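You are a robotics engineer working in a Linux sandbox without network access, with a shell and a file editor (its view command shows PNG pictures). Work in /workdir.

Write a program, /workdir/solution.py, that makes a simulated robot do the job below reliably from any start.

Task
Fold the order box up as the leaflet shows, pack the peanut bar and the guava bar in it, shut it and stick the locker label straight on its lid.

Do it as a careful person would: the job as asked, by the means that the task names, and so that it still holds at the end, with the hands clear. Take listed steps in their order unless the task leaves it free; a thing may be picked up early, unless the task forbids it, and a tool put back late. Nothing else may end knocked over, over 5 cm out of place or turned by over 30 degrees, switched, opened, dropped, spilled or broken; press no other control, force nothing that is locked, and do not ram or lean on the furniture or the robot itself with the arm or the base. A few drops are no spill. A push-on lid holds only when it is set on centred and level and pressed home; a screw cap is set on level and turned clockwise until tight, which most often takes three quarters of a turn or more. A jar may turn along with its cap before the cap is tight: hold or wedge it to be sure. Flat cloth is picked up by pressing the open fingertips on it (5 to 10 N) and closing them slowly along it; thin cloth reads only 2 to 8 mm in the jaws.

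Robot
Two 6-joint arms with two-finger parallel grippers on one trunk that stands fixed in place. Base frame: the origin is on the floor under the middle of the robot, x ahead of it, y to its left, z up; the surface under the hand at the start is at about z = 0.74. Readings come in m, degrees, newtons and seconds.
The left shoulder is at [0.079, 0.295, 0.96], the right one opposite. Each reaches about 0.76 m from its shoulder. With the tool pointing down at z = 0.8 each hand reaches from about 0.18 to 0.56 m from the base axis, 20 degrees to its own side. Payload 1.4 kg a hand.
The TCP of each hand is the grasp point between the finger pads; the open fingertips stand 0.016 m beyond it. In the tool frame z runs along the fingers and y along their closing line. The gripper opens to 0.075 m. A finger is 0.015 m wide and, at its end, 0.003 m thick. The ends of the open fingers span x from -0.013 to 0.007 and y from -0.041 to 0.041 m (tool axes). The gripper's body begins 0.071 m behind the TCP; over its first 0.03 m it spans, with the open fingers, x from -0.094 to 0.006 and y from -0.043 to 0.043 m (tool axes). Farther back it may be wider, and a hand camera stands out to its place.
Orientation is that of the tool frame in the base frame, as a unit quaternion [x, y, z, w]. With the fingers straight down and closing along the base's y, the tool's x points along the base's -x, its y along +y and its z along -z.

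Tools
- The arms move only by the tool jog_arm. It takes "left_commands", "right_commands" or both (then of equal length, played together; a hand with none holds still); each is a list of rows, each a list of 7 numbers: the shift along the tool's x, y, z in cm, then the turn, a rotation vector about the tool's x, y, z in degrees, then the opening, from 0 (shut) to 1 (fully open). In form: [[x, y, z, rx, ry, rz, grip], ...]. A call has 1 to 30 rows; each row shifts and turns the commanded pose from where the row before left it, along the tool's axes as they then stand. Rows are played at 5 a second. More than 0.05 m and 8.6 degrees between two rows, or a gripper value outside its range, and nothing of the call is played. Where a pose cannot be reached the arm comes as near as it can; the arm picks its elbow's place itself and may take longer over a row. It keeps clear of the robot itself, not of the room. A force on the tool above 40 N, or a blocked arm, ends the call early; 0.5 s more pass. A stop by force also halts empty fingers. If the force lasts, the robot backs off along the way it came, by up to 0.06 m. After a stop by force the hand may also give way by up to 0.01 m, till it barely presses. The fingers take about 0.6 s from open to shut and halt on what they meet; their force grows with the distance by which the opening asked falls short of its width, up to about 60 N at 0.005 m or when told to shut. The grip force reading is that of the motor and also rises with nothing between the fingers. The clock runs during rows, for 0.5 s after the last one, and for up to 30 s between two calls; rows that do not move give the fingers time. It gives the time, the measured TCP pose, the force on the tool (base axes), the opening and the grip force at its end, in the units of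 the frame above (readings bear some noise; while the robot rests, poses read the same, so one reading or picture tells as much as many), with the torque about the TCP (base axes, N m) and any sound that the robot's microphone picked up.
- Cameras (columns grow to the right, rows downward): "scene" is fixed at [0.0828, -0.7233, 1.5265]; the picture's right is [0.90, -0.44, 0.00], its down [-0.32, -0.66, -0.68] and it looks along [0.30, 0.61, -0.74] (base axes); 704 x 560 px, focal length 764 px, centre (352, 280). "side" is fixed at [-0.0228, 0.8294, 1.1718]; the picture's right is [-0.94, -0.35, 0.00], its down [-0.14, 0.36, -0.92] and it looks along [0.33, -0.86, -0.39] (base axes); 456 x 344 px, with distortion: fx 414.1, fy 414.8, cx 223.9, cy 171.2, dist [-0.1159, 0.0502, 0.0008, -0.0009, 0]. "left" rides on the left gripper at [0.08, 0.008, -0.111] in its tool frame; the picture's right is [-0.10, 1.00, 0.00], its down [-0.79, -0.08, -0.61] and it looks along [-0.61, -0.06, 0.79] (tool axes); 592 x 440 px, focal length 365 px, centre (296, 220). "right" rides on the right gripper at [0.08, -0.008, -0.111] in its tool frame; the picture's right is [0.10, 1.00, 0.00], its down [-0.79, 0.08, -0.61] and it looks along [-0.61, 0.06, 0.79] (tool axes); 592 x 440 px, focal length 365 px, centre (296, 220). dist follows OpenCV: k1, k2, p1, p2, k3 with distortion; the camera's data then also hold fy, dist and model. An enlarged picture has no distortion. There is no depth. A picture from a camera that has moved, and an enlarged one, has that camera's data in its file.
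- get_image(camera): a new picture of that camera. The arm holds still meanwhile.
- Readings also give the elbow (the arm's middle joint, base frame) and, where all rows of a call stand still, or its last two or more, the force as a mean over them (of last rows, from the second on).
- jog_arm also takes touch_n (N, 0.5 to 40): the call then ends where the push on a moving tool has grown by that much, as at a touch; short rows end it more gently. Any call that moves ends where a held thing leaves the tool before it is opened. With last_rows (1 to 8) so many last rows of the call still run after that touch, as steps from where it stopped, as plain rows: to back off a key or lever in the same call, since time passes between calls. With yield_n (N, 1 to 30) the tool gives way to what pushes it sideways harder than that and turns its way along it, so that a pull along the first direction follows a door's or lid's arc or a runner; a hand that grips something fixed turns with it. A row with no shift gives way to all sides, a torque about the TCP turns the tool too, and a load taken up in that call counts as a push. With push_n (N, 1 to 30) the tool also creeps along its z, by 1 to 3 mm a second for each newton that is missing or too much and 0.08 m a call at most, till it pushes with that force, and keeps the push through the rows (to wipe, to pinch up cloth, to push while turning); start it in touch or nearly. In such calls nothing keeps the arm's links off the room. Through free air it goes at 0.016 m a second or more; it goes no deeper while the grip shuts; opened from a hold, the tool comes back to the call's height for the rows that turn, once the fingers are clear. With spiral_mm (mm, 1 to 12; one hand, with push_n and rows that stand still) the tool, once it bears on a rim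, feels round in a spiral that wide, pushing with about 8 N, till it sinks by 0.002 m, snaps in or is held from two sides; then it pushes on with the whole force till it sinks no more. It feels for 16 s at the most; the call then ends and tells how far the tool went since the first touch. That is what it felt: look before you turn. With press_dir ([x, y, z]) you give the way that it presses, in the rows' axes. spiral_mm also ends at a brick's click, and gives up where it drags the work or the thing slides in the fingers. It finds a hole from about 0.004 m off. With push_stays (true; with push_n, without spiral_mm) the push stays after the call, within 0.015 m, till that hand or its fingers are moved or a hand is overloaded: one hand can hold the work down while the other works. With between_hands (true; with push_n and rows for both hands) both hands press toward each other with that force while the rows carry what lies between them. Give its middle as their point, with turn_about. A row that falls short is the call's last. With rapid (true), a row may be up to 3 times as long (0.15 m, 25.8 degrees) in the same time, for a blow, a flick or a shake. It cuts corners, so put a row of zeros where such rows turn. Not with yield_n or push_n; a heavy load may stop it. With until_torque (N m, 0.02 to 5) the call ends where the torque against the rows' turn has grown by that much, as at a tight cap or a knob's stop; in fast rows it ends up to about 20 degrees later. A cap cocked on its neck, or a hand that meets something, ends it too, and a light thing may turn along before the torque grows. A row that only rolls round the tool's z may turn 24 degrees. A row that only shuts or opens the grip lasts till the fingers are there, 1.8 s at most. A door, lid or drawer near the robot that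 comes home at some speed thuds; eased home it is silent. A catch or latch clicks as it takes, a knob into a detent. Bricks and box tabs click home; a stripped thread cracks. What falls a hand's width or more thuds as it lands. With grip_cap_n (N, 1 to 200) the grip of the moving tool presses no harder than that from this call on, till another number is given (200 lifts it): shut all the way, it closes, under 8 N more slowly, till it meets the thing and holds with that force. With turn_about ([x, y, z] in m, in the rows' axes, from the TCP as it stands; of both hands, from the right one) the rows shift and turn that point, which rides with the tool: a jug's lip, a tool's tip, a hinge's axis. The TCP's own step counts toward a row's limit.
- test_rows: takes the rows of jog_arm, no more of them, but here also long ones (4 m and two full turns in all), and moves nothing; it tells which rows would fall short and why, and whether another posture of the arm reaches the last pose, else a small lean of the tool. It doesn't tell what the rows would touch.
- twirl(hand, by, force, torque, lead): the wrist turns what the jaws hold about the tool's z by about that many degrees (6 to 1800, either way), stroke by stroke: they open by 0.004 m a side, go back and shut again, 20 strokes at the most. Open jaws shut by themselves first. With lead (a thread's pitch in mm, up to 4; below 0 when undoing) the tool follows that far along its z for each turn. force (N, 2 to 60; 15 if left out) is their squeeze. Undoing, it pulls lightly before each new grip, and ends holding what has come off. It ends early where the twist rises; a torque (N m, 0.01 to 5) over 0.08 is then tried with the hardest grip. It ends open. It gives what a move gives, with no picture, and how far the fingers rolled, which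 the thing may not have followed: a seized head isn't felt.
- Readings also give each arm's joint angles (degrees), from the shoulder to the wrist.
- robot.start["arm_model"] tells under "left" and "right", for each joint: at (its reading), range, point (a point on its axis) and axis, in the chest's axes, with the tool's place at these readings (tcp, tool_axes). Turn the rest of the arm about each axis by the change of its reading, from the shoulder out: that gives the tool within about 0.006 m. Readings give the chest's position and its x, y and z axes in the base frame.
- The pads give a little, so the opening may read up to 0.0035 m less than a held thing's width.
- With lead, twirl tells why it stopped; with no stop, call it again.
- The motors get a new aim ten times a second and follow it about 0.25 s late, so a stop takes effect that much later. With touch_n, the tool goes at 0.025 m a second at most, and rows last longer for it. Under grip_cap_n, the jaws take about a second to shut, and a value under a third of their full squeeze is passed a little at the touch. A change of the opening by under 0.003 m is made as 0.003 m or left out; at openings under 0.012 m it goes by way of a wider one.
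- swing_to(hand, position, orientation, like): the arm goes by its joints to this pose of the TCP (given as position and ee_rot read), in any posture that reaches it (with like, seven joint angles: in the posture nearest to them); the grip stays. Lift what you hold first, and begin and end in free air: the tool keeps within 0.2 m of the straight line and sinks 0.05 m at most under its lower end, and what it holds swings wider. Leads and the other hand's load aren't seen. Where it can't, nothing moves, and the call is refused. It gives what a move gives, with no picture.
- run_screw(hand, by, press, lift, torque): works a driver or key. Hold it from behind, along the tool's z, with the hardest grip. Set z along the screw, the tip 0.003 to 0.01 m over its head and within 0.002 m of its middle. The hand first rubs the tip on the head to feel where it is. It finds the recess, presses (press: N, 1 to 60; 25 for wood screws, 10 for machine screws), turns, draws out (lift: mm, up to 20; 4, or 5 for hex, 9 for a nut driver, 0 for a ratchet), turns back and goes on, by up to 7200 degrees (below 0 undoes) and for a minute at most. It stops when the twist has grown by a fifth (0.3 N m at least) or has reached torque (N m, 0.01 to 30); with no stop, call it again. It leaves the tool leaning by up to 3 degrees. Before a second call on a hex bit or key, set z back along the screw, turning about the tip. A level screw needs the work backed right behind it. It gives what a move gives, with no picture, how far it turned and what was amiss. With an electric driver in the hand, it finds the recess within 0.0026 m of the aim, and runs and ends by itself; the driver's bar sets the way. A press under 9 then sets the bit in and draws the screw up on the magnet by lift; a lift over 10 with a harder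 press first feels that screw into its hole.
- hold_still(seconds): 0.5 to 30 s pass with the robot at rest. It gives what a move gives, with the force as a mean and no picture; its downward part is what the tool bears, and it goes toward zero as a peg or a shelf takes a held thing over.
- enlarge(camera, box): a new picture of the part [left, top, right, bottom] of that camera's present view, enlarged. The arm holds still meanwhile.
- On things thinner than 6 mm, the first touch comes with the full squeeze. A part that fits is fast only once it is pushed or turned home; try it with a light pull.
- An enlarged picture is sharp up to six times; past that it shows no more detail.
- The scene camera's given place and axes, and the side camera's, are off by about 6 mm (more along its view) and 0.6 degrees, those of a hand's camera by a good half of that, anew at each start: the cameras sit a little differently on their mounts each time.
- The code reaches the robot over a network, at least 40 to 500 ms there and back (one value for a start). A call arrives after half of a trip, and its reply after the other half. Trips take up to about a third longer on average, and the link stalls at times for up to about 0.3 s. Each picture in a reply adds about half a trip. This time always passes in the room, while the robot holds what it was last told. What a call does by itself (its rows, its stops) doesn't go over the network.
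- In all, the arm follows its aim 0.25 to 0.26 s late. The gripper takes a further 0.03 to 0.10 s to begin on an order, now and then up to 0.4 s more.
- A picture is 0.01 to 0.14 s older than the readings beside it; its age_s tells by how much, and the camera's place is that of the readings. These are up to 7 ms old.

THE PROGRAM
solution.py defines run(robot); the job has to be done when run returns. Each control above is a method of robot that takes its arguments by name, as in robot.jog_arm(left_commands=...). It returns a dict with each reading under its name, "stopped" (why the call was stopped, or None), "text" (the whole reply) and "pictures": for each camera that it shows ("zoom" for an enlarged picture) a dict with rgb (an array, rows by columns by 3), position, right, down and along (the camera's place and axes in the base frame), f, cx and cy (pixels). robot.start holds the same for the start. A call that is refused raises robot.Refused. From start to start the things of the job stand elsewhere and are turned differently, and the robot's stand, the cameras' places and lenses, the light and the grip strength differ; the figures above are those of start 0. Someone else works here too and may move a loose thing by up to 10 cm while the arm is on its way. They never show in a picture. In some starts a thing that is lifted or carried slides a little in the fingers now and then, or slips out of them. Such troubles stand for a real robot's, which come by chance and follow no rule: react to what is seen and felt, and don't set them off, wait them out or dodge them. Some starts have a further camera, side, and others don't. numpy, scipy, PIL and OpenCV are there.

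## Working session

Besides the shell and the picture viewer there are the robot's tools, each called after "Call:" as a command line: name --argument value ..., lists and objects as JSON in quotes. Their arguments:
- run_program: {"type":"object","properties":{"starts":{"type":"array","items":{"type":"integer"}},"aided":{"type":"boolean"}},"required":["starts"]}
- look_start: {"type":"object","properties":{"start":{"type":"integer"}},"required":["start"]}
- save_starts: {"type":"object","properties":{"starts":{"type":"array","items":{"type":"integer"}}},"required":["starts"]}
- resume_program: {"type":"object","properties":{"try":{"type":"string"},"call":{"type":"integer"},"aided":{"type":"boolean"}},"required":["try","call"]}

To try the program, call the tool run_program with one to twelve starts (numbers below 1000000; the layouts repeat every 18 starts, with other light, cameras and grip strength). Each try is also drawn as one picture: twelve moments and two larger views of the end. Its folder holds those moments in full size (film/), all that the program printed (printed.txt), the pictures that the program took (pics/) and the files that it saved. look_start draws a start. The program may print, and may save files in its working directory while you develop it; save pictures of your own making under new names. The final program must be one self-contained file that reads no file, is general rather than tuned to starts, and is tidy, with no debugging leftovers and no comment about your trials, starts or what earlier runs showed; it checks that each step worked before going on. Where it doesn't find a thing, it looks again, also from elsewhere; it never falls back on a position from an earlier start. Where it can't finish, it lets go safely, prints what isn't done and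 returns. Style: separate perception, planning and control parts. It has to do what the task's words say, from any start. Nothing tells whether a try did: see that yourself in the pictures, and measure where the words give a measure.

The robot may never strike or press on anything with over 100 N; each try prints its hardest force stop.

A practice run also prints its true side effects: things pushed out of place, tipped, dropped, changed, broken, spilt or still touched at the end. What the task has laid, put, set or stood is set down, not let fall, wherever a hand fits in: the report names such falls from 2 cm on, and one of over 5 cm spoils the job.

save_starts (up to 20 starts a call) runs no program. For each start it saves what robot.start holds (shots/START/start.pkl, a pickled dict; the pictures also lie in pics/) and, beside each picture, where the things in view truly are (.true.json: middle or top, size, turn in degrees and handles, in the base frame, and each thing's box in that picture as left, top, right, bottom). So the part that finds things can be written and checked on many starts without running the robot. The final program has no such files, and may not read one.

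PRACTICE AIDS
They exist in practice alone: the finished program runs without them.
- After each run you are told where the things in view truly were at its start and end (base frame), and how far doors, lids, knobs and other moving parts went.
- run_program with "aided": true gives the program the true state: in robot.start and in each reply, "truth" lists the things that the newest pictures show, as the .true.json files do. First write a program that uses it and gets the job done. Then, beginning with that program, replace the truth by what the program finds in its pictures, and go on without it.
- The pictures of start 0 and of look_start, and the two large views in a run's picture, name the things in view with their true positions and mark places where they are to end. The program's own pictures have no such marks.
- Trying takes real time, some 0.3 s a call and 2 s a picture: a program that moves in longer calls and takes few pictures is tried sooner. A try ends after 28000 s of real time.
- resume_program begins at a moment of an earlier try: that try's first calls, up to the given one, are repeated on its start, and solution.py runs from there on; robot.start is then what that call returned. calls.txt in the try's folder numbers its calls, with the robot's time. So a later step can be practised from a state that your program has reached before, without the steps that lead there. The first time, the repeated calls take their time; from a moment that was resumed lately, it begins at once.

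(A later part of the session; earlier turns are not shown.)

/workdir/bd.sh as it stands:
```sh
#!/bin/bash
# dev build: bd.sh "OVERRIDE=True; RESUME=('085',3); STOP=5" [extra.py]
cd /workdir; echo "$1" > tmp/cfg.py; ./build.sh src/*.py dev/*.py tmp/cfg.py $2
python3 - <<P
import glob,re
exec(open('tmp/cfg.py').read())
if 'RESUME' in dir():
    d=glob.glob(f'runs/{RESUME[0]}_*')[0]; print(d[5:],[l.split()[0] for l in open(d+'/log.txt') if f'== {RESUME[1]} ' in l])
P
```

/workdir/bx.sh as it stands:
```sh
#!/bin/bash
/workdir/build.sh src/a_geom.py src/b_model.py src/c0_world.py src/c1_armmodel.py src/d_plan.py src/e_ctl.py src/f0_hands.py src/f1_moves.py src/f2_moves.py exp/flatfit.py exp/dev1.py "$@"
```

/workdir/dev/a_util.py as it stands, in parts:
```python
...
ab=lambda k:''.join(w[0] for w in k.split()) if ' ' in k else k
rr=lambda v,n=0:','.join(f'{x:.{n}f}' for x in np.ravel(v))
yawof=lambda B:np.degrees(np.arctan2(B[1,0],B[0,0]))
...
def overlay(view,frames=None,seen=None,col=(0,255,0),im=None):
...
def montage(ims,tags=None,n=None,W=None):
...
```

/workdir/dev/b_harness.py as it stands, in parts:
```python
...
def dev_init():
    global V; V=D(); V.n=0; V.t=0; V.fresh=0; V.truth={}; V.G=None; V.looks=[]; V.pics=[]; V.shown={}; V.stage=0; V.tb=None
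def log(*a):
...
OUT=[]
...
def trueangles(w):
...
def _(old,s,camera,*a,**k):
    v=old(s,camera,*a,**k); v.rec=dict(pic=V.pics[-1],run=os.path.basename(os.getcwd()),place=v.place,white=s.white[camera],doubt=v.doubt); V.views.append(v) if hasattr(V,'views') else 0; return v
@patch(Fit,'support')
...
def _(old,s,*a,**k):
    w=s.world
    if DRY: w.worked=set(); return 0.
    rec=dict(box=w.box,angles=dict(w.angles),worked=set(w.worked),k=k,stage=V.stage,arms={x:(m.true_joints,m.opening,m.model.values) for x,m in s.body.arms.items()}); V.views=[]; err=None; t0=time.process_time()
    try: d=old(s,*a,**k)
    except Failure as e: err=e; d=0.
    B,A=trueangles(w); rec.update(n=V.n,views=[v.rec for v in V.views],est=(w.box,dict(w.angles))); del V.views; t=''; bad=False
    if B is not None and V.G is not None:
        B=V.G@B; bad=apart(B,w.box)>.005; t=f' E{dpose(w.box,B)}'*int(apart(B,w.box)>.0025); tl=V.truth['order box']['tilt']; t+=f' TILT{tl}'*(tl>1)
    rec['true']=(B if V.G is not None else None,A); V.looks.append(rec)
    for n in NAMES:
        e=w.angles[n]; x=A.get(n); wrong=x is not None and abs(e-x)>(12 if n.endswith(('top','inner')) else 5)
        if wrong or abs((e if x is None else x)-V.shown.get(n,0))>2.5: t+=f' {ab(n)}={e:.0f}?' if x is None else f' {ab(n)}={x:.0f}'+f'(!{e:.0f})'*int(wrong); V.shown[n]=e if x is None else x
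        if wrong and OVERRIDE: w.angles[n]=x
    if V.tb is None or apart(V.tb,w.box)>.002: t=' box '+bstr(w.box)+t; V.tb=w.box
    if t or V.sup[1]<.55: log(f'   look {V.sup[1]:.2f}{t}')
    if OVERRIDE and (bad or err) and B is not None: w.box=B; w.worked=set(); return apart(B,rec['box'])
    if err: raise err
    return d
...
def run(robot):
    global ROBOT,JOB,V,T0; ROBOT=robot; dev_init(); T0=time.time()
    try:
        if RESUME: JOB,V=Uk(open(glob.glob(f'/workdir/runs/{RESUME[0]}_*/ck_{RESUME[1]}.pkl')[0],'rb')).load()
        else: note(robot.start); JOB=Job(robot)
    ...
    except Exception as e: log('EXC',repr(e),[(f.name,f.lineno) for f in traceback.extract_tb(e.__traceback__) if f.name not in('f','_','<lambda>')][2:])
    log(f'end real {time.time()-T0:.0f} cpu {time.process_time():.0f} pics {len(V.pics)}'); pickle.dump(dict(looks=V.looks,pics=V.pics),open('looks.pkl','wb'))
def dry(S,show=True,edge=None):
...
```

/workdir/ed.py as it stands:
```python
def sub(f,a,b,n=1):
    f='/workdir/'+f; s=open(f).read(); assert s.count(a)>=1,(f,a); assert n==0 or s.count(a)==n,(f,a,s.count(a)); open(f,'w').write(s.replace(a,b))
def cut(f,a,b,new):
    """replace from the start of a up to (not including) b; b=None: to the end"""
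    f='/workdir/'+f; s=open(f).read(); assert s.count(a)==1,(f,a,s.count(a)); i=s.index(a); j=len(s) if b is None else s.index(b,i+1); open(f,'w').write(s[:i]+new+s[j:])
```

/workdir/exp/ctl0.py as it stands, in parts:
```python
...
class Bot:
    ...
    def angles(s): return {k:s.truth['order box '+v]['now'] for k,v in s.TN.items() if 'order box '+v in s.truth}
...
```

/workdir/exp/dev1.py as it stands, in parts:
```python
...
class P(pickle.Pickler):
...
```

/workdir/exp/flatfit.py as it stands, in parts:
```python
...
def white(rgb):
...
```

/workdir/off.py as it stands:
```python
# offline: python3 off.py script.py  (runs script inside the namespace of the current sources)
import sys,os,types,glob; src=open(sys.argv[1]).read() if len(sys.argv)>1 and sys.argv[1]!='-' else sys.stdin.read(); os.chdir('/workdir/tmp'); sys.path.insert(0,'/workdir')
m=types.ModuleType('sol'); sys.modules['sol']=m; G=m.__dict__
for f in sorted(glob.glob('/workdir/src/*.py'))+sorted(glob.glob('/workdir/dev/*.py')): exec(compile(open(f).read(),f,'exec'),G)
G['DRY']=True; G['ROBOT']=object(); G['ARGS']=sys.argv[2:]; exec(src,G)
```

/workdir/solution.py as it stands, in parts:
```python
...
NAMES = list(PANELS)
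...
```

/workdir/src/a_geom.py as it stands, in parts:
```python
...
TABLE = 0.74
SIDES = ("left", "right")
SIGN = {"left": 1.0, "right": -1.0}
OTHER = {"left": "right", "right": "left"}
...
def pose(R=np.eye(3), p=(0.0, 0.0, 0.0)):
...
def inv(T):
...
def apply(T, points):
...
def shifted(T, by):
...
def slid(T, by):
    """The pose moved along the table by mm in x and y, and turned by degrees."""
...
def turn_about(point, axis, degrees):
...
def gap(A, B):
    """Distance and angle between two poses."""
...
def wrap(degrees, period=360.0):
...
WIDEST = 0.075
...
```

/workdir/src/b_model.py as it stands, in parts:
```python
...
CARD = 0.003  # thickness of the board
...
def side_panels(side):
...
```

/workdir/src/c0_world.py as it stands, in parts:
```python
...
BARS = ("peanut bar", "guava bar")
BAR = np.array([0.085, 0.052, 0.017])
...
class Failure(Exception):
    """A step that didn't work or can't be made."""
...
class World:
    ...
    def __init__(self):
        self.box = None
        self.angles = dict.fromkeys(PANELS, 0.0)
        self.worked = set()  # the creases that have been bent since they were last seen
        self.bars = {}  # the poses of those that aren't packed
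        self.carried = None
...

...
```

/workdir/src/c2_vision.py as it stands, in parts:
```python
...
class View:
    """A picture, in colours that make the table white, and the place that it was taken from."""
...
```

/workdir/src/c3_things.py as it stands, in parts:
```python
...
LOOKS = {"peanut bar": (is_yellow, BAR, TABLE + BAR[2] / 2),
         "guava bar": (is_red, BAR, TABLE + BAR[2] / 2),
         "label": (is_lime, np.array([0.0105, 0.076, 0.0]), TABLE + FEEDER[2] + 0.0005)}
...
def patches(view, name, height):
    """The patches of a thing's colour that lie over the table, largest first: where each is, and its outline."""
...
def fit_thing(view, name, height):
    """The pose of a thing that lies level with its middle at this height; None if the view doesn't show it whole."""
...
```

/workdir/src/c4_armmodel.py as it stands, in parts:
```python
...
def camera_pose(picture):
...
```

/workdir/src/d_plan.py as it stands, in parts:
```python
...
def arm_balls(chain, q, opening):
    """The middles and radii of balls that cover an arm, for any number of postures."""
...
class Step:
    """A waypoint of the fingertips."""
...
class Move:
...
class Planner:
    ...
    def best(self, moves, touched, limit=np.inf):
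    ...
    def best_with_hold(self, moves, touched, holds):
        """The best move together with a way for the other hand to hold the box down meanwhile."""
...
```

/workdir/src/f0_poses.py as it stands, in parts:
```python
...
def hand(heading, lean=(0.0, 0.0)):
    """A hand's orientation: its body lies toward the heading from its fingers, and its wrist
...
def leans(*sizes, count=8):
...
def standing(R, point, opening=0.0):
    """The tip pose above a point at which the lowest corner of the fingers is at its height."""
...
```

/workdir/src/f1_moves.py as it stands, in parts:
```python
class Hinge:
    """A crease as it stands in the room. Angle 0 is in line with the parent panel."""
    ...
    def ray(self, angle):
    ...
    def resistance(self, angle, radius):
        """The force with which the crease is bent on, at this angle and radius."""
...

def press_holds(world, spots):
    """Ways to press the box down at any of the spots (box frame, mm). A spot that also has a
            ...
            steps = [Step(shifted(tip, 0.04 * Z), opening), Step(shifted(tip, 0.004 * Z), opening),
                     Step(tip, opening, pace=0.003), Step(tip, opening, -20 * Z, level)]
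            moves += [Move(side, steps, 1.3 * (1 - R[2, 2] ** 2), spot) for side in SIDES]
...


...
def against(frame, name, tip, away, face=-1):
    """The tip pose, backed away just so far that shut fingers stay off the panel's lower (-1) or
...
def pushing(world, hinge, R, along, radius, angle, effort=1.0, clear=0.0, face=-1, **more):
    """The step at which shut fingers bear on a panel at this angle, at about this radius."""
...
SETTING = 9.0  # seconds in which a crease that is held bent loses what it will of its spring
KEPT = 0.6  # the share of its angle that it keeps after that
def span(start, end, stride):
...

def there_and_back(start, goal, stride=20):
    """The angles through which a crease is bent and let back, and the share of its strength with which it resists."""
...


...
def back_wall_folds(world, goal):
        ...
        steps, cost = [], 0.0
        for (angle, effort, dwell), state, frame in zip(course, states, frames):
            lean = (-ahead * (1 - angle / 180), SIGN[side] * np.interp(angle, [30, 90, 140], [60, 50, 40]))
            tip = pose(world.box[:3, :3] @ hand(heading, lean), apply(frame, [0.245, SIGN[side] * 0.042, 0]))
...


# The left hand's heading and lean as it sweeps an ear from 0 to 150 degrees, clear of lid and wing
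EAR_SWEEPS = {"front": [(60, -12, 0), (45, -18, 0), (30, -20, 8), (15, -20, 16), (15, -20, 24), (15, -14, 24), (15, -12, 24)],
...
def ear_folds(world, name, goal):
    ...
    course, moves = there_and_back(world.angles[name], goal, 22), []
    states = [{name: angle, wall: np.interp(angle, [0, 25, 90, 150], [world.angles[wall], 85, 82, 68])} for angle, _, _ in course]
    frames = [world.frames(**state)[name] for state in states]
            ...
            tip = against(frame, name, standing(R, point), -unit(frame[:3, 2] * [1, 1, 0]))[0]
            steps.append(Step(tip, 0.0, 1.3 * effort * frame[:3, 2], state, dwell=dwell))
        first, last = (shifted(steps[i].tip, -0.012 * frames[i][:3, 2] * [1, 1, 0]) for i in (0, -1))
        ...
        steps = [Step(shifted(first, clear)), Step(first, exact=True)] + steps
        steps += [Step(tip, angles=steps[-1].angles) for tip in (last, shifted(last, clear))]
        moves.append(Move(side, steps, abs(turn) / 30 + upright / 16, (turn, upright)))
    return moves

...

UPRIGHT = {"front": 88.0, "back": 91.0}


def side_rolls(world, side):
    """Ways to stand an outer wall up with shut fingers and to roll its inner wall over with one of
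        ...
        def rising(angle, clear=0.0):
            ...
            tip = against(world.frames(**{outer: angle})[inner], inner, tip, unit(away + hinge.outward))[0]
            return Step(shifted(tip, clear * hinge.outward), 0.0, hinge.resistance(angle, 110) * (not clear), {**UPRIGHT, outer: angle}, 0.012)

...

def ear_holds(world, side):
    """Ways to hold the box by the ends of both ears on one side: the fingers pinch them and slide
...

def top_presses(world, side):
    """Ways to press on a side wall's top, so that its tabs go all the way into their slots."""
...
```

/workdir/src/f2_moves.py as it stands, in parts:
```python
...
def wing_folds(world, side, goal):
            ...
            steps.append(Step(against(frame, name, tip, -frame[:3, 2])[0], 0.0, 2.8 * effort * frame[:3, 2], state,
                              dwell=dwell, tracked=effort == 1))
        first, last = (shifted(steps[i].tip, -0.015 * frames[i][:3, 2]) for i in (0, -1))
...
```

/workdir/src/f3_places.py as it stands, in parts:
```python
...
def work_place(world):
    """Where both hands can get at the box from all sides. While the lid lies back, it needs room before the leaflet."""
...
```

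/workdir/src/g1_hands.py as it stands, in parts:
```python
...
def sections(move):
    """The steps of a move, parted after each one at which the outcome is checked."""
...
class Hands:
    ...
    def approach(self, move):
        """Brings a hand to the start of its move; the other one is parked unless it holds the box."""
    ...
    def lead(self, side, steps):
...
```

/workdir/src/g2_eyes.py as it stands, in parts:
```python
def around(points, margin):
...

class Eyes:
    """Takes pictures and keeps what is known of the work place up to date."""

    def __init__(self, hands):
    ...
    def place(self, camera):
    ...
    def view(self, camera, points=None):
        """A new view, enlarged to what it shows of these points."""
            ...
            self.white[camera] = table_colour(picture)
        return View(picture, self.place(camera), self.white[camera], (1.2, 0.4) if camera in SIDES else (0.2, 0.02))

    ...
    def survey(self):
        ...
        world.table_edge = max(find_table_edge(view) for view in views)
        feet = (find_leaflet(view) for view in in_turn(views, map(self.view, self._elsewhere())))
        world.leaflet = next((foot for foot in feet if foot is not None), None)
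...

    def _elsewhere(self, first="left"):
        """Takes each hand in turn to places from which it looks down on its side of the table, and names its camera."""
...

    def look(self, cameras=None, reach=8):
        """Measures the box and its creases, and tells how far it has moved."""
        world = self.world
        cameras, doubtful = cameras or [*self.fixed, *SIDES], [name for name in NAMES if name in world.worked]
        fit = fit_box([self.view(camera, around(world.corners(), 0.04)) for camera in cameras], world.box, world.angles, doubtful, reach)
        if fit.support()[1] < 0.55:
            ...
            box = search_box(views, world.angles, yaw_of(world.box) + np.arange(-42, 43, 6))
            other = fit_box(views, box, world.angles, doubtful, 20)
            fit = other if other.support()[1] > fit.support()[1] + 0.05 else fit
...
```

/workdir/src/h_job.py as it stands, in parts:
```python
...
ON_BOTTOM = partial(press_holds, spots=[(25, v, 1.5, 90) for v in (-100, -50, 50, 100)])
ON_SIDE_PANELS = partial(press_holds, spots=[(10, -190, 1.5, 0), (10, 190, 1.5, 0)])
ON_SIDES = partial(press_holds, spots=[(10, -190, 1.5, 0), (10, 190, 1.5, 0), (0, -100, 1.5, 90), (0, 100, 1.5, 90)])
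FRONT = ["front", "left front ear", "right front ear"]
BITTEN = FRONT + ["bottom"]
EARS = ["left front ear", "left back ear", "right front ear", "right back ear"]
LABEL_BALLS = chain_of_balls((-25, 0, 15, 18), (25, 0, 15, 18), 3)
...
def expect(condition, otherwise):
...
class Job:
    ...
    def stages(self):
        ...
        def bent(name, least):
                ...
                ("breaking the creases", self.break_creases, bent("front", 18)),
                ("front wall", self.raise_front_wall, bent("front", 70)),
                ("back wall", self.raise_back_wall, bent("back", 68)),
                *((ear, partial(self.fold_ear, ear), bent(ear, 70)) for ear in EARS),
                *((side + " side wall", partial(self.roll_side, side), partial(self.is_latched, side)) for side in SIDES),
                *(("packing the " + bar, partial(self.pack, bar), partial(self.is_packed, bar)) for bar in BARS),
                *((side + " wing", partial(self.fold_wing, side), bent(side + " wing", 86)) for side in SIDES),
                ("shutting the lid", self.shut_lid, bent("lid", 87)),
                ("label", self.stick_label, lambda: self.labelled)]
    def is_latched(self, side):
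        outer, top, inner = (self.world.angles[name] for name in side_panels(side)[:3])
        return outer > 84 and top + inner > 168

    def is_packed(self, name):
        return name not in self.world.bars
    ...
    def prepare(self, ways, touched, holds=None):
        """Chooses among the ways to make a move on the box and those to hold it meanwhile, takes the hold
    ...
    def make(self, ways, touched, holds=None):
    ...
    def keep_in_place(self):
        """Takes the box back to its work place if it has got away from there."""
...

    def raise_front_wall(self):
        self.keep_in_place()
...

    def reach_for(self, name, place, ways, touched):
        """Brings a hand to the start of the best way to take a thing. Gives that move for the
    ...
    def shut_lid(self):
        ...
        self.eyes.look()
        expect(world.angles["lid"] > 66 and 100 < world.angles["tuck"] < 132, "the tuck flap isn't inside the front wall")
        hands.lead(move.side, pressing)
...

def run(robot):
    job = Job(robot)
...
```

```bash
cd /workdir && cp -r src src_old2 && python3 - <<'E'
from ed import *
f='src/f1_moves.py'
cut(f,'def there_and_back','# The left hand\'s heading and lean as it sweeps an ear','''def there_and_back(start, goal, stride=20, end=None):
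    """The angles through which a crease is bent and let back, the share of its strength with
    which it resists at each, and whether that is the goal."""
    out, home = span(start, goal, stride), span(goal, end or KEPT * goal - 8, 1.5 * stride)[1:]
    efforts = np.r_[np.minimum(1, (out - start) / max(12, 0.6 * start)), (home - home[-1]) / (goal - home[-1]) * 0.7]
    return list(zip(np.r_[out, home], efforts, np.r_[out, home] == goal))


UPRIGHT = 88.5  # the side walls roll in only if the front and back walls are within a few degrees of this
EARS_LANDED = 135.0  # a wall's angle from which on its flat ears bear on the side panels


def front_wall_folds(world, goal):
    hinge, moves, course = Hinge(world, "front"), [], there_and_back(world.angles["front"], goal, end=82)
    for heading, lean, along in product(range(-180, 180, 30), product((-12, -25), (-25, 0, 25)), (-40, 40)):
        R = world.box[:3, :3] @ hand(heading, lean)
        first, last = (pushing(world, hinge, R, along, 45, course[i][0], 0, 12) for i in (0, -1))
        last.angles = {"front": UPRIGHT}
        steps = [Step(shifted(first.tip, 0.045 * Z)), first]
        steps += [pushing(world, hinge, R, along, 45, angle, effort, check=is_goal) for angle, effort, is_goal in course]
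        steps += [last, replace(last, tip=shifted(last.tip, 0.04 * Z))]
        moves += [Move(side, steps, 0.0, (heading, lean, along)) for side in SIDES]
    return moves


def back_wall_folds(world, goal):
    """Ways to swing the back wall over by the lid, which is still stiff on it: shut fingers come from
    the side and get behind the tuck flap. Once the ears have landed, they slide down onto the wall itself."""
    hinge, moves, course = Hinge(world, "back"), [], there_and_back(world.angles["back"], goal, end=82)
    states = [{"back": angle, "lid": world.angles["lid"] + 7 * effort} for angle, effort, _ in course]
    frames = [world.frames(**state)["tuck"] for state in states]
    for side, heading, ahead in product(SIDES, range(-150, 180, 30), (0, 15, 30, 42)):
        steps, cost = [], 0.0
        for (angle, effort, is_goal), state, frame in zip(course, states, frames):
            lean = (-ahead * (1 - angle / 180), SIGN[side] * np.interp(angle, [30, 90, 140], [60, 50, 40]))
            tip = pose(world.box[:3, :3] @ hand(heading, lean), apply(frame, [0.245, SIGN[side] * 0.042, 0]))
            step = Step(against(frame, "tuck", tip, -frame[:3, 2])[0], 0.0, effort * hinge.resistance(angle, 188), state, 0.015)
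            down = [step] + [replace(step, tip=standing(tip[:3, :3], hinge.point(-SIGN[side] * 30, radius, angle - 2, -6)),
                                     push=hinge.resistance(angle, radius)) for radius in (150, 100, 48) if angle >= EARS_LANDED]
            steps += down[:-1] + [replace(down[-1], check=is_goal)] + down[-2::-1]
            cost = max(cost, (gap(tip, step.tip)[0] / 0.03) ** 2)
        first, last = (shifted(steps[i].tip, -0.015 * frames[i][:3, 2]) for i in (0, -1))
        aside = 0.055 * SIGN[side] * world.box[:3, 1]
        steps = ([Step(shifted(first, aside + 0.02 * Z)), Step(shifted(first, 0.8 * aside)), Step(first)] + steps
                 + [Step(tip, angles={"back": UPRIGHT}, pace=0.015) for tip in (last, shifted(last, aside))])
        moves.append(Move(side, steps, cost, (heading, ahead)))
    return moves


def wall_press(world, name, step, force, lead=0.0):
    """From a step at which the fingers bear on a wall, that at which they press it on from where it now is."""
    hinge, angle = Hinge(world, name), world.angles[name] + lead
    point = apply(turn_about(hinge.pivot, hinge.axis, angle - step.angles[name]), step.tip[:3, 3])
    ears = {"%s %s ear" % (side, name): min(0.0, 2.2 * (EARS_LANDED + 2 - angle)) for side in SIDES}
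    return Step(pose(step.tip[:3, :3], point), 0.0, force * hinge.ray(angle + 100), {name: angle, **ears})


''')
sub(f,'''[world.angles[wall], 85, 82, 68])''','''[world.angles[wall], 90, 87, 74])''')
sub(f,'''        for (angle, effort, dwell), state, frame in zip(course, states, frames):
            heading, ahead, out = (np.interp(angle, np.linspace(0, 150''','''        for (angle, effort, is_goal), state, frame in zip(course, states, frames):
            heading, ahead, out = (np.interp(angle, np.linspace(0, 150''')
sub(f,'state, dwell=dwell))','state, dwell=is_goal * SETTING))')
sub('src/f2_moves.py','(angle, effort, dwell)','(angle, effort, is_goal)')
sub('src/f2_moves.py','dwell=dwell, tracked','dwell=is_goal * SETTING, tracked')
sub(f,'''UPRIGHT = {"front": 88.0, "back": 91.0}


''','')
sub(f,'**UPRIGHT, ','',0)
cut(f,'def ear_holds','def top_presses','')
sub(f,'def press_holds(world, spots):','def press_holds(world, spots, force=18.0):')
sub(f,'-20 * Z, level','-force * Z, level')
sub('src/c0_world.py','''        self.bars = {}''','''        self.fast = set()  # and those that can't move any more
        self.bars = {}''')
f='src/g2_eyes.py'
sub(f,'''        return View(picture, self.place(camera), self.white[camera], (1.2, 0.4) if camera in SIDES else (0.2, 0.02))''','''        robot = np.vstack([np.column_stack(arm_balls(arm.chain, arm.true_joints, arm.opening)) for arm in self.body.arms.values()])
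        return View(picture, self.place(camera), self.white[camera], (1.2, 0.4) if camera in SIDES else (0.2, 0.02), robot)''')
sub(f,'''[name for name in NAMES if name in world.worked]
''','''[name for name in NAMES if name in world.worked - world.fast]
''')
sub(f,'world.angles, doubtful, reach)','world.angles, doubtful, world.fast, reach)')
sub(f,'world.angles, doubtful, 20)','world.angles, doubtful, world.fast, 20)')
f='src/h_job.py'
cut(f,'                ("front wall", self','                *((side + " side wall"','''                ("front wall", partial(self.raise_wall, "front"), bent("front", 85)),
                ("back wall", partial(self.raise_wall, "back"), bent("back", 85)),
                *((ear, partial(self.fold_ear, ear), bent(ear, least)) for least in (70, 84) for ear in EARS),
''')
cut(f,'        outer, top, inner = (self.world','    def is_packed','''        return side + " inner" in self.world.fast

''')
cut(f,'    def raise_front_wall','    def reach_for','''    def raise_wall(self, name):
        """Bends a wall so far over that it springs back to upright."""
        world, hands, (ways, touched) = self.world, self.hands, WALLS[name]
        self.keep_in_place()
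        move = self.prepare(partial(ways, goal=EARS_LANDED), touched, ON_BOTTOM if name == "front" else ON_SIDE_PANELS)
        bending, release = sections(move)
        hands.lead(move.side, bending)
        for force in np.arange(8, 27, 2.5):
            hands.lead(move.side, [wall_press(world, name, bending[-1], force, 3.0)])
            self.eyes.look()
            if world.angles[name] > UPRIGHT / KEPT - 1.5:
                break
        hands.lead(move.side, [replace(wall_press(world, name, bending[-1], force / 2), dwell=SETTING)] + release)
        self.eyes.look()

    def fold_ear(self, name):
        self.keep_in_place()
        self.make(partial(ear_folds, name=name, goal=150), [name], ON_SIDES)

    def straighten_walls(self, holds):
        for name, (ways, touched) in WALLS.items():
            for goal in (92, 96):
                if self.world.angles[name] < UPRIGHT - 2.5:
                    self.make(partial(ways, goal=goal), touched, holds)

    def roll_side(self, side):
        world, body, other, panels = self.world, self.hands.body, OTHER[side], side_panels(side)
        self.keep_in_place()
        if self.is_latched(other):
            holds = partial(press_holds, spots=[(-10, SIGN[other] * 88, 59.6)], force=13.0)
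        else:
            holds = partial(press_holds, spots=[(-10, SIGN[other] * v, 1.5, way) for v, way in ((30, 0), (50, 0), (30, 90))])
        if "click" not in body.heard:
            if world.angles[panels[0]] < 8:
                self.make(partial(side_lifts, side=side), panels[:3], holds)
                expect(world.angles[panels[0]] >= 8, "the finger slipped off the side panel's edge")
            if not self.is_latched(other):
                self.straighten_walls(holds)
            self.make(partial(side_rolls, side=side), panels, holds)
            expect(world.angles[panels[0]] > 80, "the side wall sprang back")
        self.make(partial(top_presses, side=side), panels)
        expect("click" in body.heard, "the tabs didn't click into their slots")
        world.angles.update(dict.fromkeys(panels, 90.0))
        world.fast, body.heard = world.fast | set(panels), ""

''')
sub(f,'EARS = [','WALLS = {"front": (front_wall_folds, FRONT), "back": (back_wall_folds, ["tuck", "lid", "back"])}\nEARS = [')
sub('src/f1_moves.py','''        steps += [Step(tip, angles=steps[-1].angles) for tip in (last, shifted(last, clear))]
        moves.append(Move(side, steps, abs(turn) / 30''','''        rest = {**{ear: world.angles[ear] for ear in side_panels(side)[3:]}, wall: 80.0, name: KEPT * goal}
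        steps += [Step(tip, angles=rest) for tip in (last, shifted(last, clear))]
        moves.append(Move(side, steps, abs(turn) / 30''')
E
python3 off.py <<'E'
STOP=10; dry(7,False); print('\n'.join(l for l in OUT if '==' not in l))
EARS=[EARS[i] for i in (1,0,3,2)]; STOP=8;dry(7,False); print('\n'.join(l for l in OUT[-9:] if '==' not in l))
E
```

```text
 # bar_shifts L ((0, 0), ([0.41, 0.36])) c0.6 
 # bar_shifts L ((-15, 0), ([0.56, 0.24])) c1.1 
 # slide_blank L ((-35, 185), 0, (0, 0)) c0.5 
 #  beside R ((35, -185), 0, (0, 0)) c0.6 
 # first_folds L (70, 1) c2.5  | hold R (100, 40, 1.5) c0.4  margin3
 # front_wall_folds R (90, (-12, -25), -40) c0.3  | hold L (25, 50, 1.5, 90) c0.0 
 # back_wall_folds L (-30, 15) c3.2  | hold R (10, -190, 1.5, 0) c0.3 
 # ear_folds L (0, 0) c2.6 lw:3@9 | hold same
 # ear_folds L (0, 0) c1.6 lfe:-1@8 | hold same
 # ear_folds R (0, 0) c2.1  | hold L (0, 100, 1.5, 90) c0.2 
 # ear_folds R (0, 0) c1.8 rfe:-1@8 | hold L (10, 190, 1.5, 0) c0.0 
t=347 calls 100
 # ear_folds L (0, 0) c0.8  | hold same
 # ear_folds L (0, 0) c0.6  | hold same
 # ear_folds R (0, 0) c1.0  | hold L (10, 190, 1.5, 0) c0.0 
 # ear_folds R (0, 0) c1.9  | hold same
t=330 calls 95
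```

```bash
cd /workdir && python3 - <<'E'
from ed import *
sub('src/h_job.py','EARS = ["left front ear", "left back ear", "right front ear", "right back ear"]','EARS = ["left back ear", "left front ear", "right back ear", "right front ear"]')
E
grep -h "spot" runs/086_start7/log.txt runs/086_start0/log.txt | cut -c1-80 | head -50; grep -c "shot failed" runs/08[67]*/log.txt;  grep -h "shot failed" runs/08[67]*/log.txt | cut -d' ' -f8-
```

```text
14 8s    spot scene guava bar None
60 71s    spot scene guava bar None
61 71s    spot left guava bar 540,117,23.9 E2.0,-4.5,0.1
63 111s    spot left peanut bar 371,250,76.5 E-0.2,2.6,-0.4
82 173s    spot left peanut bar 378,321,75.6 E-0.1,3.7,-0.3
84 176s    spot left peanut bar 376,322,76.0 E-2.4,4.2,0.1
95 198s    spot scene peanut bar 405,357,0.5 E-1.5,1.0,0.6
101 205s    spot left guava bar 537,124,24.3 E-0.3,2.4,0.5
115 227s    spot scene guava bar None
118 227s    spot left guava bar None
120 232s    spot left guava bar 553,239,0.9 E-1.9,3.1,0.0
14 8s    spot scene guava bar None
15 8s    spot left guava bar None
18 19s    spot left guava bar None
20 22s    spot left guava bar None
22 26s    spot left guava bar None
25 29s    spot left guava bar None
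27 34s    spot left guava bar None
30 42s    spot right guava bar None
32 45s    spot right guava bar None
34 48s    spot right guava bar None
36 51s    spot right guava bar None
38 56s    spot right guava bar None
39 56s    spot scene guava bar None
90 130s    spot scene guava bar None
92 130s    spot left guava bar None
96 141s    spot left guava bar None
99 144s    spot left guava bar None
102 148s    spot left guava bar None
106 151s    spot left guava bar None
109 158s    spot left guava bar None
113 166s    spot right guava bar None
116 168s    spot right guava bar None
119 172s    spot right guava bar None
122 176s    spot right guava bar None
126 182s    spot right guava bar None
128 182s    spot scene guava bar None
132 220s    spot left peanut bar 411,258,-78.1 E-1.6,0.5,-0.0
145 243s    spot scene peanut bar None
147 243s    spot left peanut bar None
149 250s    spot left peanut bar 434,361,-0.3 E-2.7,2.1,-0.2
runs/086_start0/log.txt:0
runs/086_start11/log.txt:3
runs/086_start2/log.txt:3
runs/086_start7/log.txt:2
runs/087_start3/log.txt:1
runs/087_start5/log.txt:0
runs/087_start9/log.txt:0
('left', -20, (10, 5), 0.17) 338.53,0.97
('right', -20, (10, 5), 0.17) 787.42,0.97
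('right', -50, (20, 0), 0.03) 228.37,0.92
('left', -20, (10, 5), 0.17) 356.71,0.94
('right', -20, (10, 5), 0.17) 810.35,0.97
('right', -90, (-20, 25), 0.04) 137.84,0.56
('left', -20, (10, 5), 0.17) 346.96,0.97
('left', -50, (20, 0), 0.03) 267.92,0.96
('right', -20, (10, 5), 0.17) 783.94,0.98
```

```bash
cd /workdir && cat >> dev/c_replay.py <<'E'
def pic(run,n):
    d=glob.glob(f'/workdir/runs/{run.replace("_","_start")}')[0]; P=pickle.load(open(d+'/looks.pkl','rb')); files=sorted(glob.glob(d+'/pics/*_zoom.png'),key=lambda f:int(os.path.basename(f).split('_')[0]))
    (n,cam,f,cx,cy),fn=min(zip(P['pics'][::-1],files[::-1]),key=lambda e:abs(e[0][0]-n)); J=json.load(open(fn[:-4]+'.json'))
    white=[v['white'] for r in P['looks'] for v in r['views'] if v['pic'][1]==cam][0]
    v=View(dict(rgb=cv2.imread(fn)[...,::-1],f=f,cx=cx,cy=cy),P.get('places',{}).get(n,camera_pose(J)),white); v.cam=cam; v.tag=f'{run}:{n}{cam}'; return v
def show(*spec,n=None,W=None):
    vs=[pic(r,k) for r,ks in zip(spec[::2],spec[1::2]) for k in ks]; montage([overlay(v) for v in vs],[v.tag for v in vs],n,W); return vs
E
python3 - <<'E'
from ed import *
sub('dev/b_harness.py',"V.views.append(v) if","V.places[V.n]=v.place; V.views.append(v) if")
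sub('dev/b_harness.py',"V.pics=[];","V.pics=[]; V.places={};")
sub('dev/b_harness.py',"pics=V.pics)","pics=V.pics,places=V.places)")
E
python3 off.py <<'E'
ims=[];tags=[]
for r,ks,name in (('086_0',(14,15,18,20,22,25),'guava bar'),('086_2',(70,72,76,80),'peanut bar'),('086_7',(114,117),'guava bar')):
    for k in ks:
        v=pic(r,k); im=overlay(v)
        for p,o in patches(v,name,LOOKS[name][2]): cv2.polylines(im,[o],True,(255,0,0),2)
        ims.append(im); tags.append(v.tag)
montage(ims,tags,4,340)
E
```

```text
(no output)
```

View /workdir/tmp/m.png

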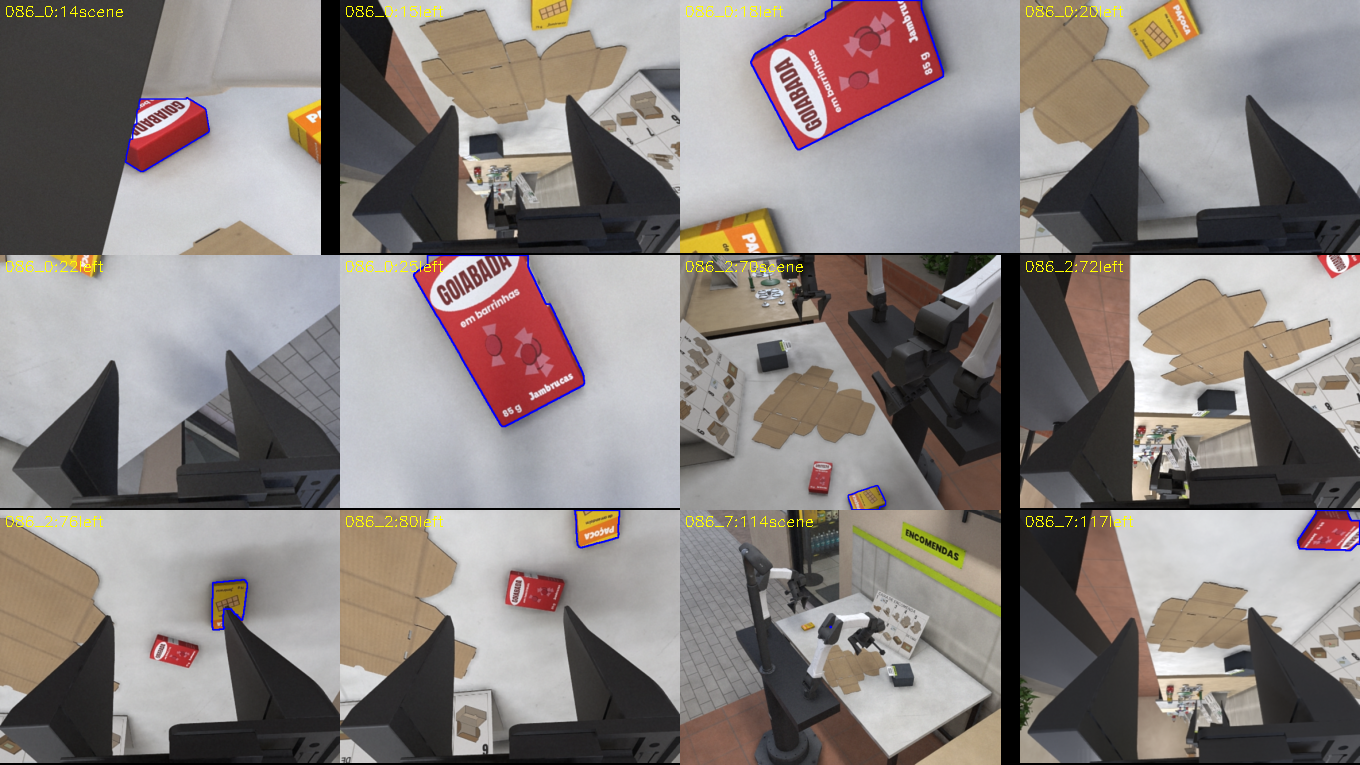

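```bash
cd /workdir && python3 - <<'E'
from ed import *
f='src/g2_eyes.py'
cut(f,'    def _elsewhere','    def look(','''    def _from_above(self, places):
        """Takes a hand to look down on each place of a list, which may grow meanwhile, and names its camera."""
        for _ in range(14):
            if places:
                place, ways = places.pop(0), product(SIDES, range(-90, 91, 30), leans(0, 20, 35, 50))
                moves = [Move(side, [Step(pose(hand(heading, lean), place) @ pose(p=(0.03, 0, -0.19)), WIDEST)],
                              np.hypot(*lean) / 40 + self.hands.planner.random.random() / 2) for side, heading, lean in ways]
                try:
                    move = self.hands.planner.best(moves, (), limit=3.0)
                    self.hands.approach(move)
                except Failure:
                    continue
                yield move.side

    def spot(self, camera, name, near=None, height=None, glimpses=None):
        """The pose of a bar or the label as one camera shows it, or None. Where only a part of it shows, that is a glimpse."""
        height = height or LOOKS[name][2]
        found = None if near is None else fit_thing(self.view(camera, around(near[:3, 3], 0.08)), name, height)
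        if found is None:
            for place, _ in patches(self.view(camera), name, height)[:1]:
                found = fit_thing(self.view(camera, around(place[:3, 3], 0.09)), name, height)
                if glimpses is not None:
                    glimpses.insert(0, place[:3, 3])
        if name in BARS and near is not None and found is not None and found[:3, 0] @ near[:3, 0] < 0:
            found = slid(found, (0, 0, 180))
        return found

    def locate(self, name, near=None, first=()):
        places = ([] if near is None else [near[:3, 3]]) + SEARCHED[::-1 if name == "label" else 1]
        for camera in in_turn(first, self.fixed, self._from_above(places)):
            found = self.spot(camera, name, near, glimpses=places)
            if found is not None:
                return found
        raise Failure("the %s isn't seen" % name)

    def is_in_box(self, name):
        middle = self.world.box[:3, 3]
        for camera in in_turn(SIDES, self.fixed, self._from_above([middle])):
            for place, _ in patches(self.view(camera, around(middle, 0.12)), name, TABLE + CARD + BAR[2])[:1]:
                if (np.abs((inv(self.world.box) @ place)[:2, 3]) < (0.05, 0.078)).all():
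                    return True
        return False

''')
sub(f,'self._elsewhere()','self._from_above(list(SEARCHED))')
sub(f,'\n\nclass Eyes','SEARCHED = [np.array([x, y, TABLE]) for y in (0.35, 0.52, 0.1, -0.15, -0.35) for x in (0.35, 0.52)]\n\n\nclass Eyes')
f='src/h_job.py'
sub(f,'100 < world.angles["tuck"]','94 < world.angles["tuck"]')
sub(f,'bent("lid", 87)','bent("lid", 83)')
sub('dev/b_harness.py',"V.shown.get(n,0))>2.5:","V.shown.get(n,0))>(1.5 if n in('front','back') else 2.5):")
E
cat > sm.py <<'E'
# compact log: python3 sm.py 088 [from_stage to_stage] [starts..]
import sys,glob,re
run=sys.argv[1]; a,b=(int(sys.argv[2]),int(sys.argv[3])) if len(sys.argv)>3 else (99,99); S=sys.argv[4:]
for d in sorted(glob.glob(f'/workdir/runs/{run}_start*'),key=lambda d:int(d.split('start')[1])):
    s=d.split('start')[1]
    if S and s not in S: continue
    st=0; o=[]
    for l in open(d+'/log.txt'):
        n,t,x=l.rstrip().split(' ',2); x=x.strip()
        if x.startswith('=='):
            st=int(x.split()[1])
            if a<=st<=b: o.append(f'[{st}]')
        elif x.startswith(('FAIL','EXC')):
            x=re.sub(r'a move ended early: |\(the readings.*|the force on the tool passed its |; the commanded.*','',x); o.append(f'**{st}@{n} '+(x[:400] if x.startswith('EXC') and 'Failure' not in x else 'EXC' if x.startswith('EXC') else x.split(' [')[0][5:80]))
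        elif x.startswith(('DONE','end real','STOPPED','FINAL')): o.append(x.replace('end real',t+' real'))
        elif a<=st<=b:
            if x.startswith('look'): x=x[9:].strip() if float(x[5:9])>.6 else x
            elif x.startswith('#'): x=re.sub(r' \(.*?\) c',' c',x); x=re.sub(r' +',' ',x.split('| hold')[0][1:].strip()); x=f'#{n} '+x
            elif x.startswith('>>'): x=x[3:].split(';')[0][:60]
            if x: o.append(x)
    print(f'S{s}:','; '.join(o))
E
python3 off.py <<'E'
_o=Job.roll_side
def rs(s,side):
    if side=='left': s.world.angles.update(front=78,back=78)
    _o(s,side)
Job.roll_side=rs
STOP=14; dry(11,False); print('\n'.join(l for l in OUT[5:] if '==' not in l))
t=time.time(); print(list(JOB.eyes._from_above(list(SEARCHED))),time.time()-t)
E
./bd.sh "OVERRIDE=True; TRIES=3"
```

```text
 # front_wall_folds L (-60, (-12, 25), 40) c0.3  | hold R (25, -50, 1.5, 90) c0.0 
 # back_wall_folds R (30, 30) c5.0 rw:5@12 | hold L (10, 190, 1.5, 0) c0.3 
 # ear_folds L (0, 0) c1.5  | hold R (0, -100, 1.5, 90) c0.3 
 # ear_folds L (0, 0) c0.6  | hold same
 # ear_folds R (0, 0) c1.0  | hold L (10, 190, 1.5, 0) c0.0 
 # ear_folds R (0, 0) c3.2  margin1 | hold same
 # side_lifts L (-1, 0) c0.3  | hold R (-10, -50.0, 1.5, 0) c0.0 
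 # front_wall_folds L (-120, (-12, 25), 40) c2.4 ARM:16@4 | hold R (-10, -30.0, 1.5, 90) c0.0 rfe:4@0
 # back_wall_folds L (0, 15) c2.5  | hold R (-10, -30.0, 1.5, 90) c0.3 OWN:13@0
 # side_rolls L (-1, 24, -10) c8.8 tuck:5@13 | hold R (-10, -30.0, 1.5, 0) c0.5 front:-7@0 tuck:-10@0
 # top_presses L 10 c0.5 
 # side_lifts R (1, 0) c2.1 feeder:9@12 | hold L (-10, 88.0, 59.6) c0.0 
 # side_rolls R (1, 24, -10) c5.7 feeder:-3@1 | hold L (-10, 88.0, 59.6) c0.2 
 # top_presses R 10 c0.5 
t=541 calls 150
['left', 'left', 'left', 'left', 'left', 'left', 'right', 'right', 'right', 'right'] 0.5504000186920166
```

```bash
cd /workdir && python3 off.py <<'E'
for S in (11,7):
    STOP=12; dry(S,False); w=JOB.world; P=JOB.planner; w.box=work_place(w); w.angles.update({'front':88,'back':88,'left outer':24}); JOB.hands.holding=None
    for spot in ((-10,-30,1.5,0),(-10,-50,1.5,0),(0,-50,1.5,0),(-10,-30,1.5,90),(-10,-80,1.5,90),(10,-80,1.5,90),(25,-80,1.5,90),(25,-95,1.5,90),(-10,-55,1.5)):
        OUT.clear(); m,h=P.best_with_hold(side_rolls(w,'left'),side_panels('left'),press_holds(w,[spot])); R=h.steps[-1].tip; print(OUT[-1][11:],'z',rr(-R[:2,2]*57),'body',rr(-R[:2,0],1))
E
```

```text
 L (-1, 24, -10) c8.3  | hold R (-10, -30, 1.5, 0) c0.5 front:-7@0 tuck:-9@0 z -0,-37 body 0.0,0.8
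 L (-1, 24, -10) c8.5  | hold R (-10, -50, 1.5, 0) c0.3 front:-3@0 tuck:-12@0 rfe:1@0 rbe:1@0 z -0,-28 body 0.0,0.9
 L (-1, 24, -10) c13.8  | hold R (0, -50, 1.5, 0) c0.3 front:4@0 back:4@0 lid:2@0 tuck:-23@0 rfe:1@0 rbe:1@0 rw:5@0 z -0,-28 body 0.0,0.9
 L (-1, 24, 0) c40.4 tuck:-3@14 lid:5@12 lw:5@12 ARM:-21@12 | hold R (-10, -30, 1.5, 90) c0.3  z -28,-0 body 0.9,-0.0
 L (-1, 24, -10) c3.2 ARM:14@12 | hold R (-10, -80, 1.5, 90) c0.3  z -28,-0 body 0.9,-0.0
 L (-1, 24, -10) c2.3 ARM:21@12 | hold R (10, -80, 1.5, 90) c0.5  z -37,-0 body 0.8,-0.0
 L (-1, 24, -10) c2.7 ARM:17@12 | hold R (25, -80, 1.5, 90) c0.5  z -37,-0 body 0.8,-0.0
 L (-1, 24, -10) c1.3  | hold R (25, -95, 1.5, 90) c0.5  z -37,-0 body 0.8,-0.0
 L (-1, 24, -10) c3.1  | hold R (-10, -55, 1.5) c0.4 rfe:-7@0 z -23,-23 body 0.7,0.4
 L (-1, 24, -10) c11.3  | hold R (-10, -30, 1.5, 0) c0.5 front:-7@0 tuck:-18@0 z -0,-37 body 0.0,0.8
 L (-1, 24, -10) c11.4  | hold R (-10, -50, 1.5, 0) c0.3 front:-3@0 tuck:-19@0 rfe:1@0 rbe:1@0 z -0,-28 body 0.0,0.9
 L (-1, 24, -10) c14.4  | hold R (0, -50, 1.5, 0) c0.5 front:2@0 back:2@0 lid:2@0 tuck:-14@0 rfe:-8@0 rbe:-8@0 rw:3@0 z -0,-37 body 0.0,0.8
 L (-1, 24, 0) c46.0 lid:5@12 tuck:2@13 lw:5@12 ARM:-32@12 | hold R (-10, -30, 1.5, 90) c0.3  z -28,-0 body 0.9,-0.0
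 L (-1, 24, 0) c6.8 lid:5@12 tuck:2@13 lw:5@12 ARM:9@12 | hold R (-10, -80, 1.5, 90) c0.3  z -28,-0 body 0.9,-0.0
 L (-1, 24, -10) c4.4 ARM:12@12 | hold R (10, -80, 1.5, 90) c0.5 OWN:14@0 z -37,-0 body 0.8,-0.0
 L (-1, 24, 0) c5.8 lid:5@12 tuck:2@13 lw:5@12 ARM:12@12 | hold R (25, -80, 1.5, 90) c0.5  z -37,-0 body 0.8,-0.0
 L (-1, 24, -10) c1.7  | hold R (25, -95, 1.5, 90) c0.5  z -37,-0 body 0.8,-0.0
 L (-1, 24, -10) c2.9  | hold R (-10, -55, 1.5) c0.4 rfe:-7@0 z -23,-23 body 0.7,0.4
```

```bash
cd /workdir && python3 - <<'E'
from ed import *
sub('src/h_job.py','[(-10, SIGN[other] * v, 1.5, way) for v, way in ((30, 0), (50, 0), (30, 90))]','[(u, SIGN[other] * 93, 1.5, 90) for u in (0, 12, 25)]')
sub('dev/b_harness.py',"    log(f'end real","""    if V.stage>18 and V.G is not None: log('FINAL',final())
    log(f'end real""")
sub('dev/b_harness.py',"def run(robot):","""def final():
    for c in JOB.eyes.fixed: JOB.eyes.view(c,around(JOB.world.box[:3,3]+.04*Z,.12))
    B,A=trueangles(JOB.world); L=V.truth['locker label']
    return 'label '+rr(apply(inv(B),L['centre'])*1e3)+' yaw %.0f tilt %d'%(wrap(L['yaw']+90-yawof(B),180),L['tilt'])+''.join(f' {ab(n)}={A[n]:.0f}' for n in A if abs(A[n]-90)>2.5 and n!='bottom')
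def run(robot):""")
E
python3 off.py <<'E'
_o=Job.roll_side
def rs(s,side):
    if side=='left': s.world.angles.update(front=78,back=78)
    _o(s,side)
Job.roll_side=rs
STOP=13; dry(12,False); print('\n'.join(l for l in OUT[-7:] if '==' not in l))
E
./bd.sh "OVERRIDE=True; TRIES=3"
```

```text
 # side_lifts L (-1, 0) c0.2  | hold R (0, -93.0, 1.5, 90) c0.2 
 # front_wall_folds L (-120, (-12, 25), 40) c-0.3  | hold same
 # back_wall_folds L (0, 0) c2.3  | hold R (0, -93.0, 1.5, 90) c0.3 
 # side_rolls L (-1, 24, -10) c3.0 ARM:13@12 | hold same
 # top_presses L 10 c0.5 
t=395 calls 108
```

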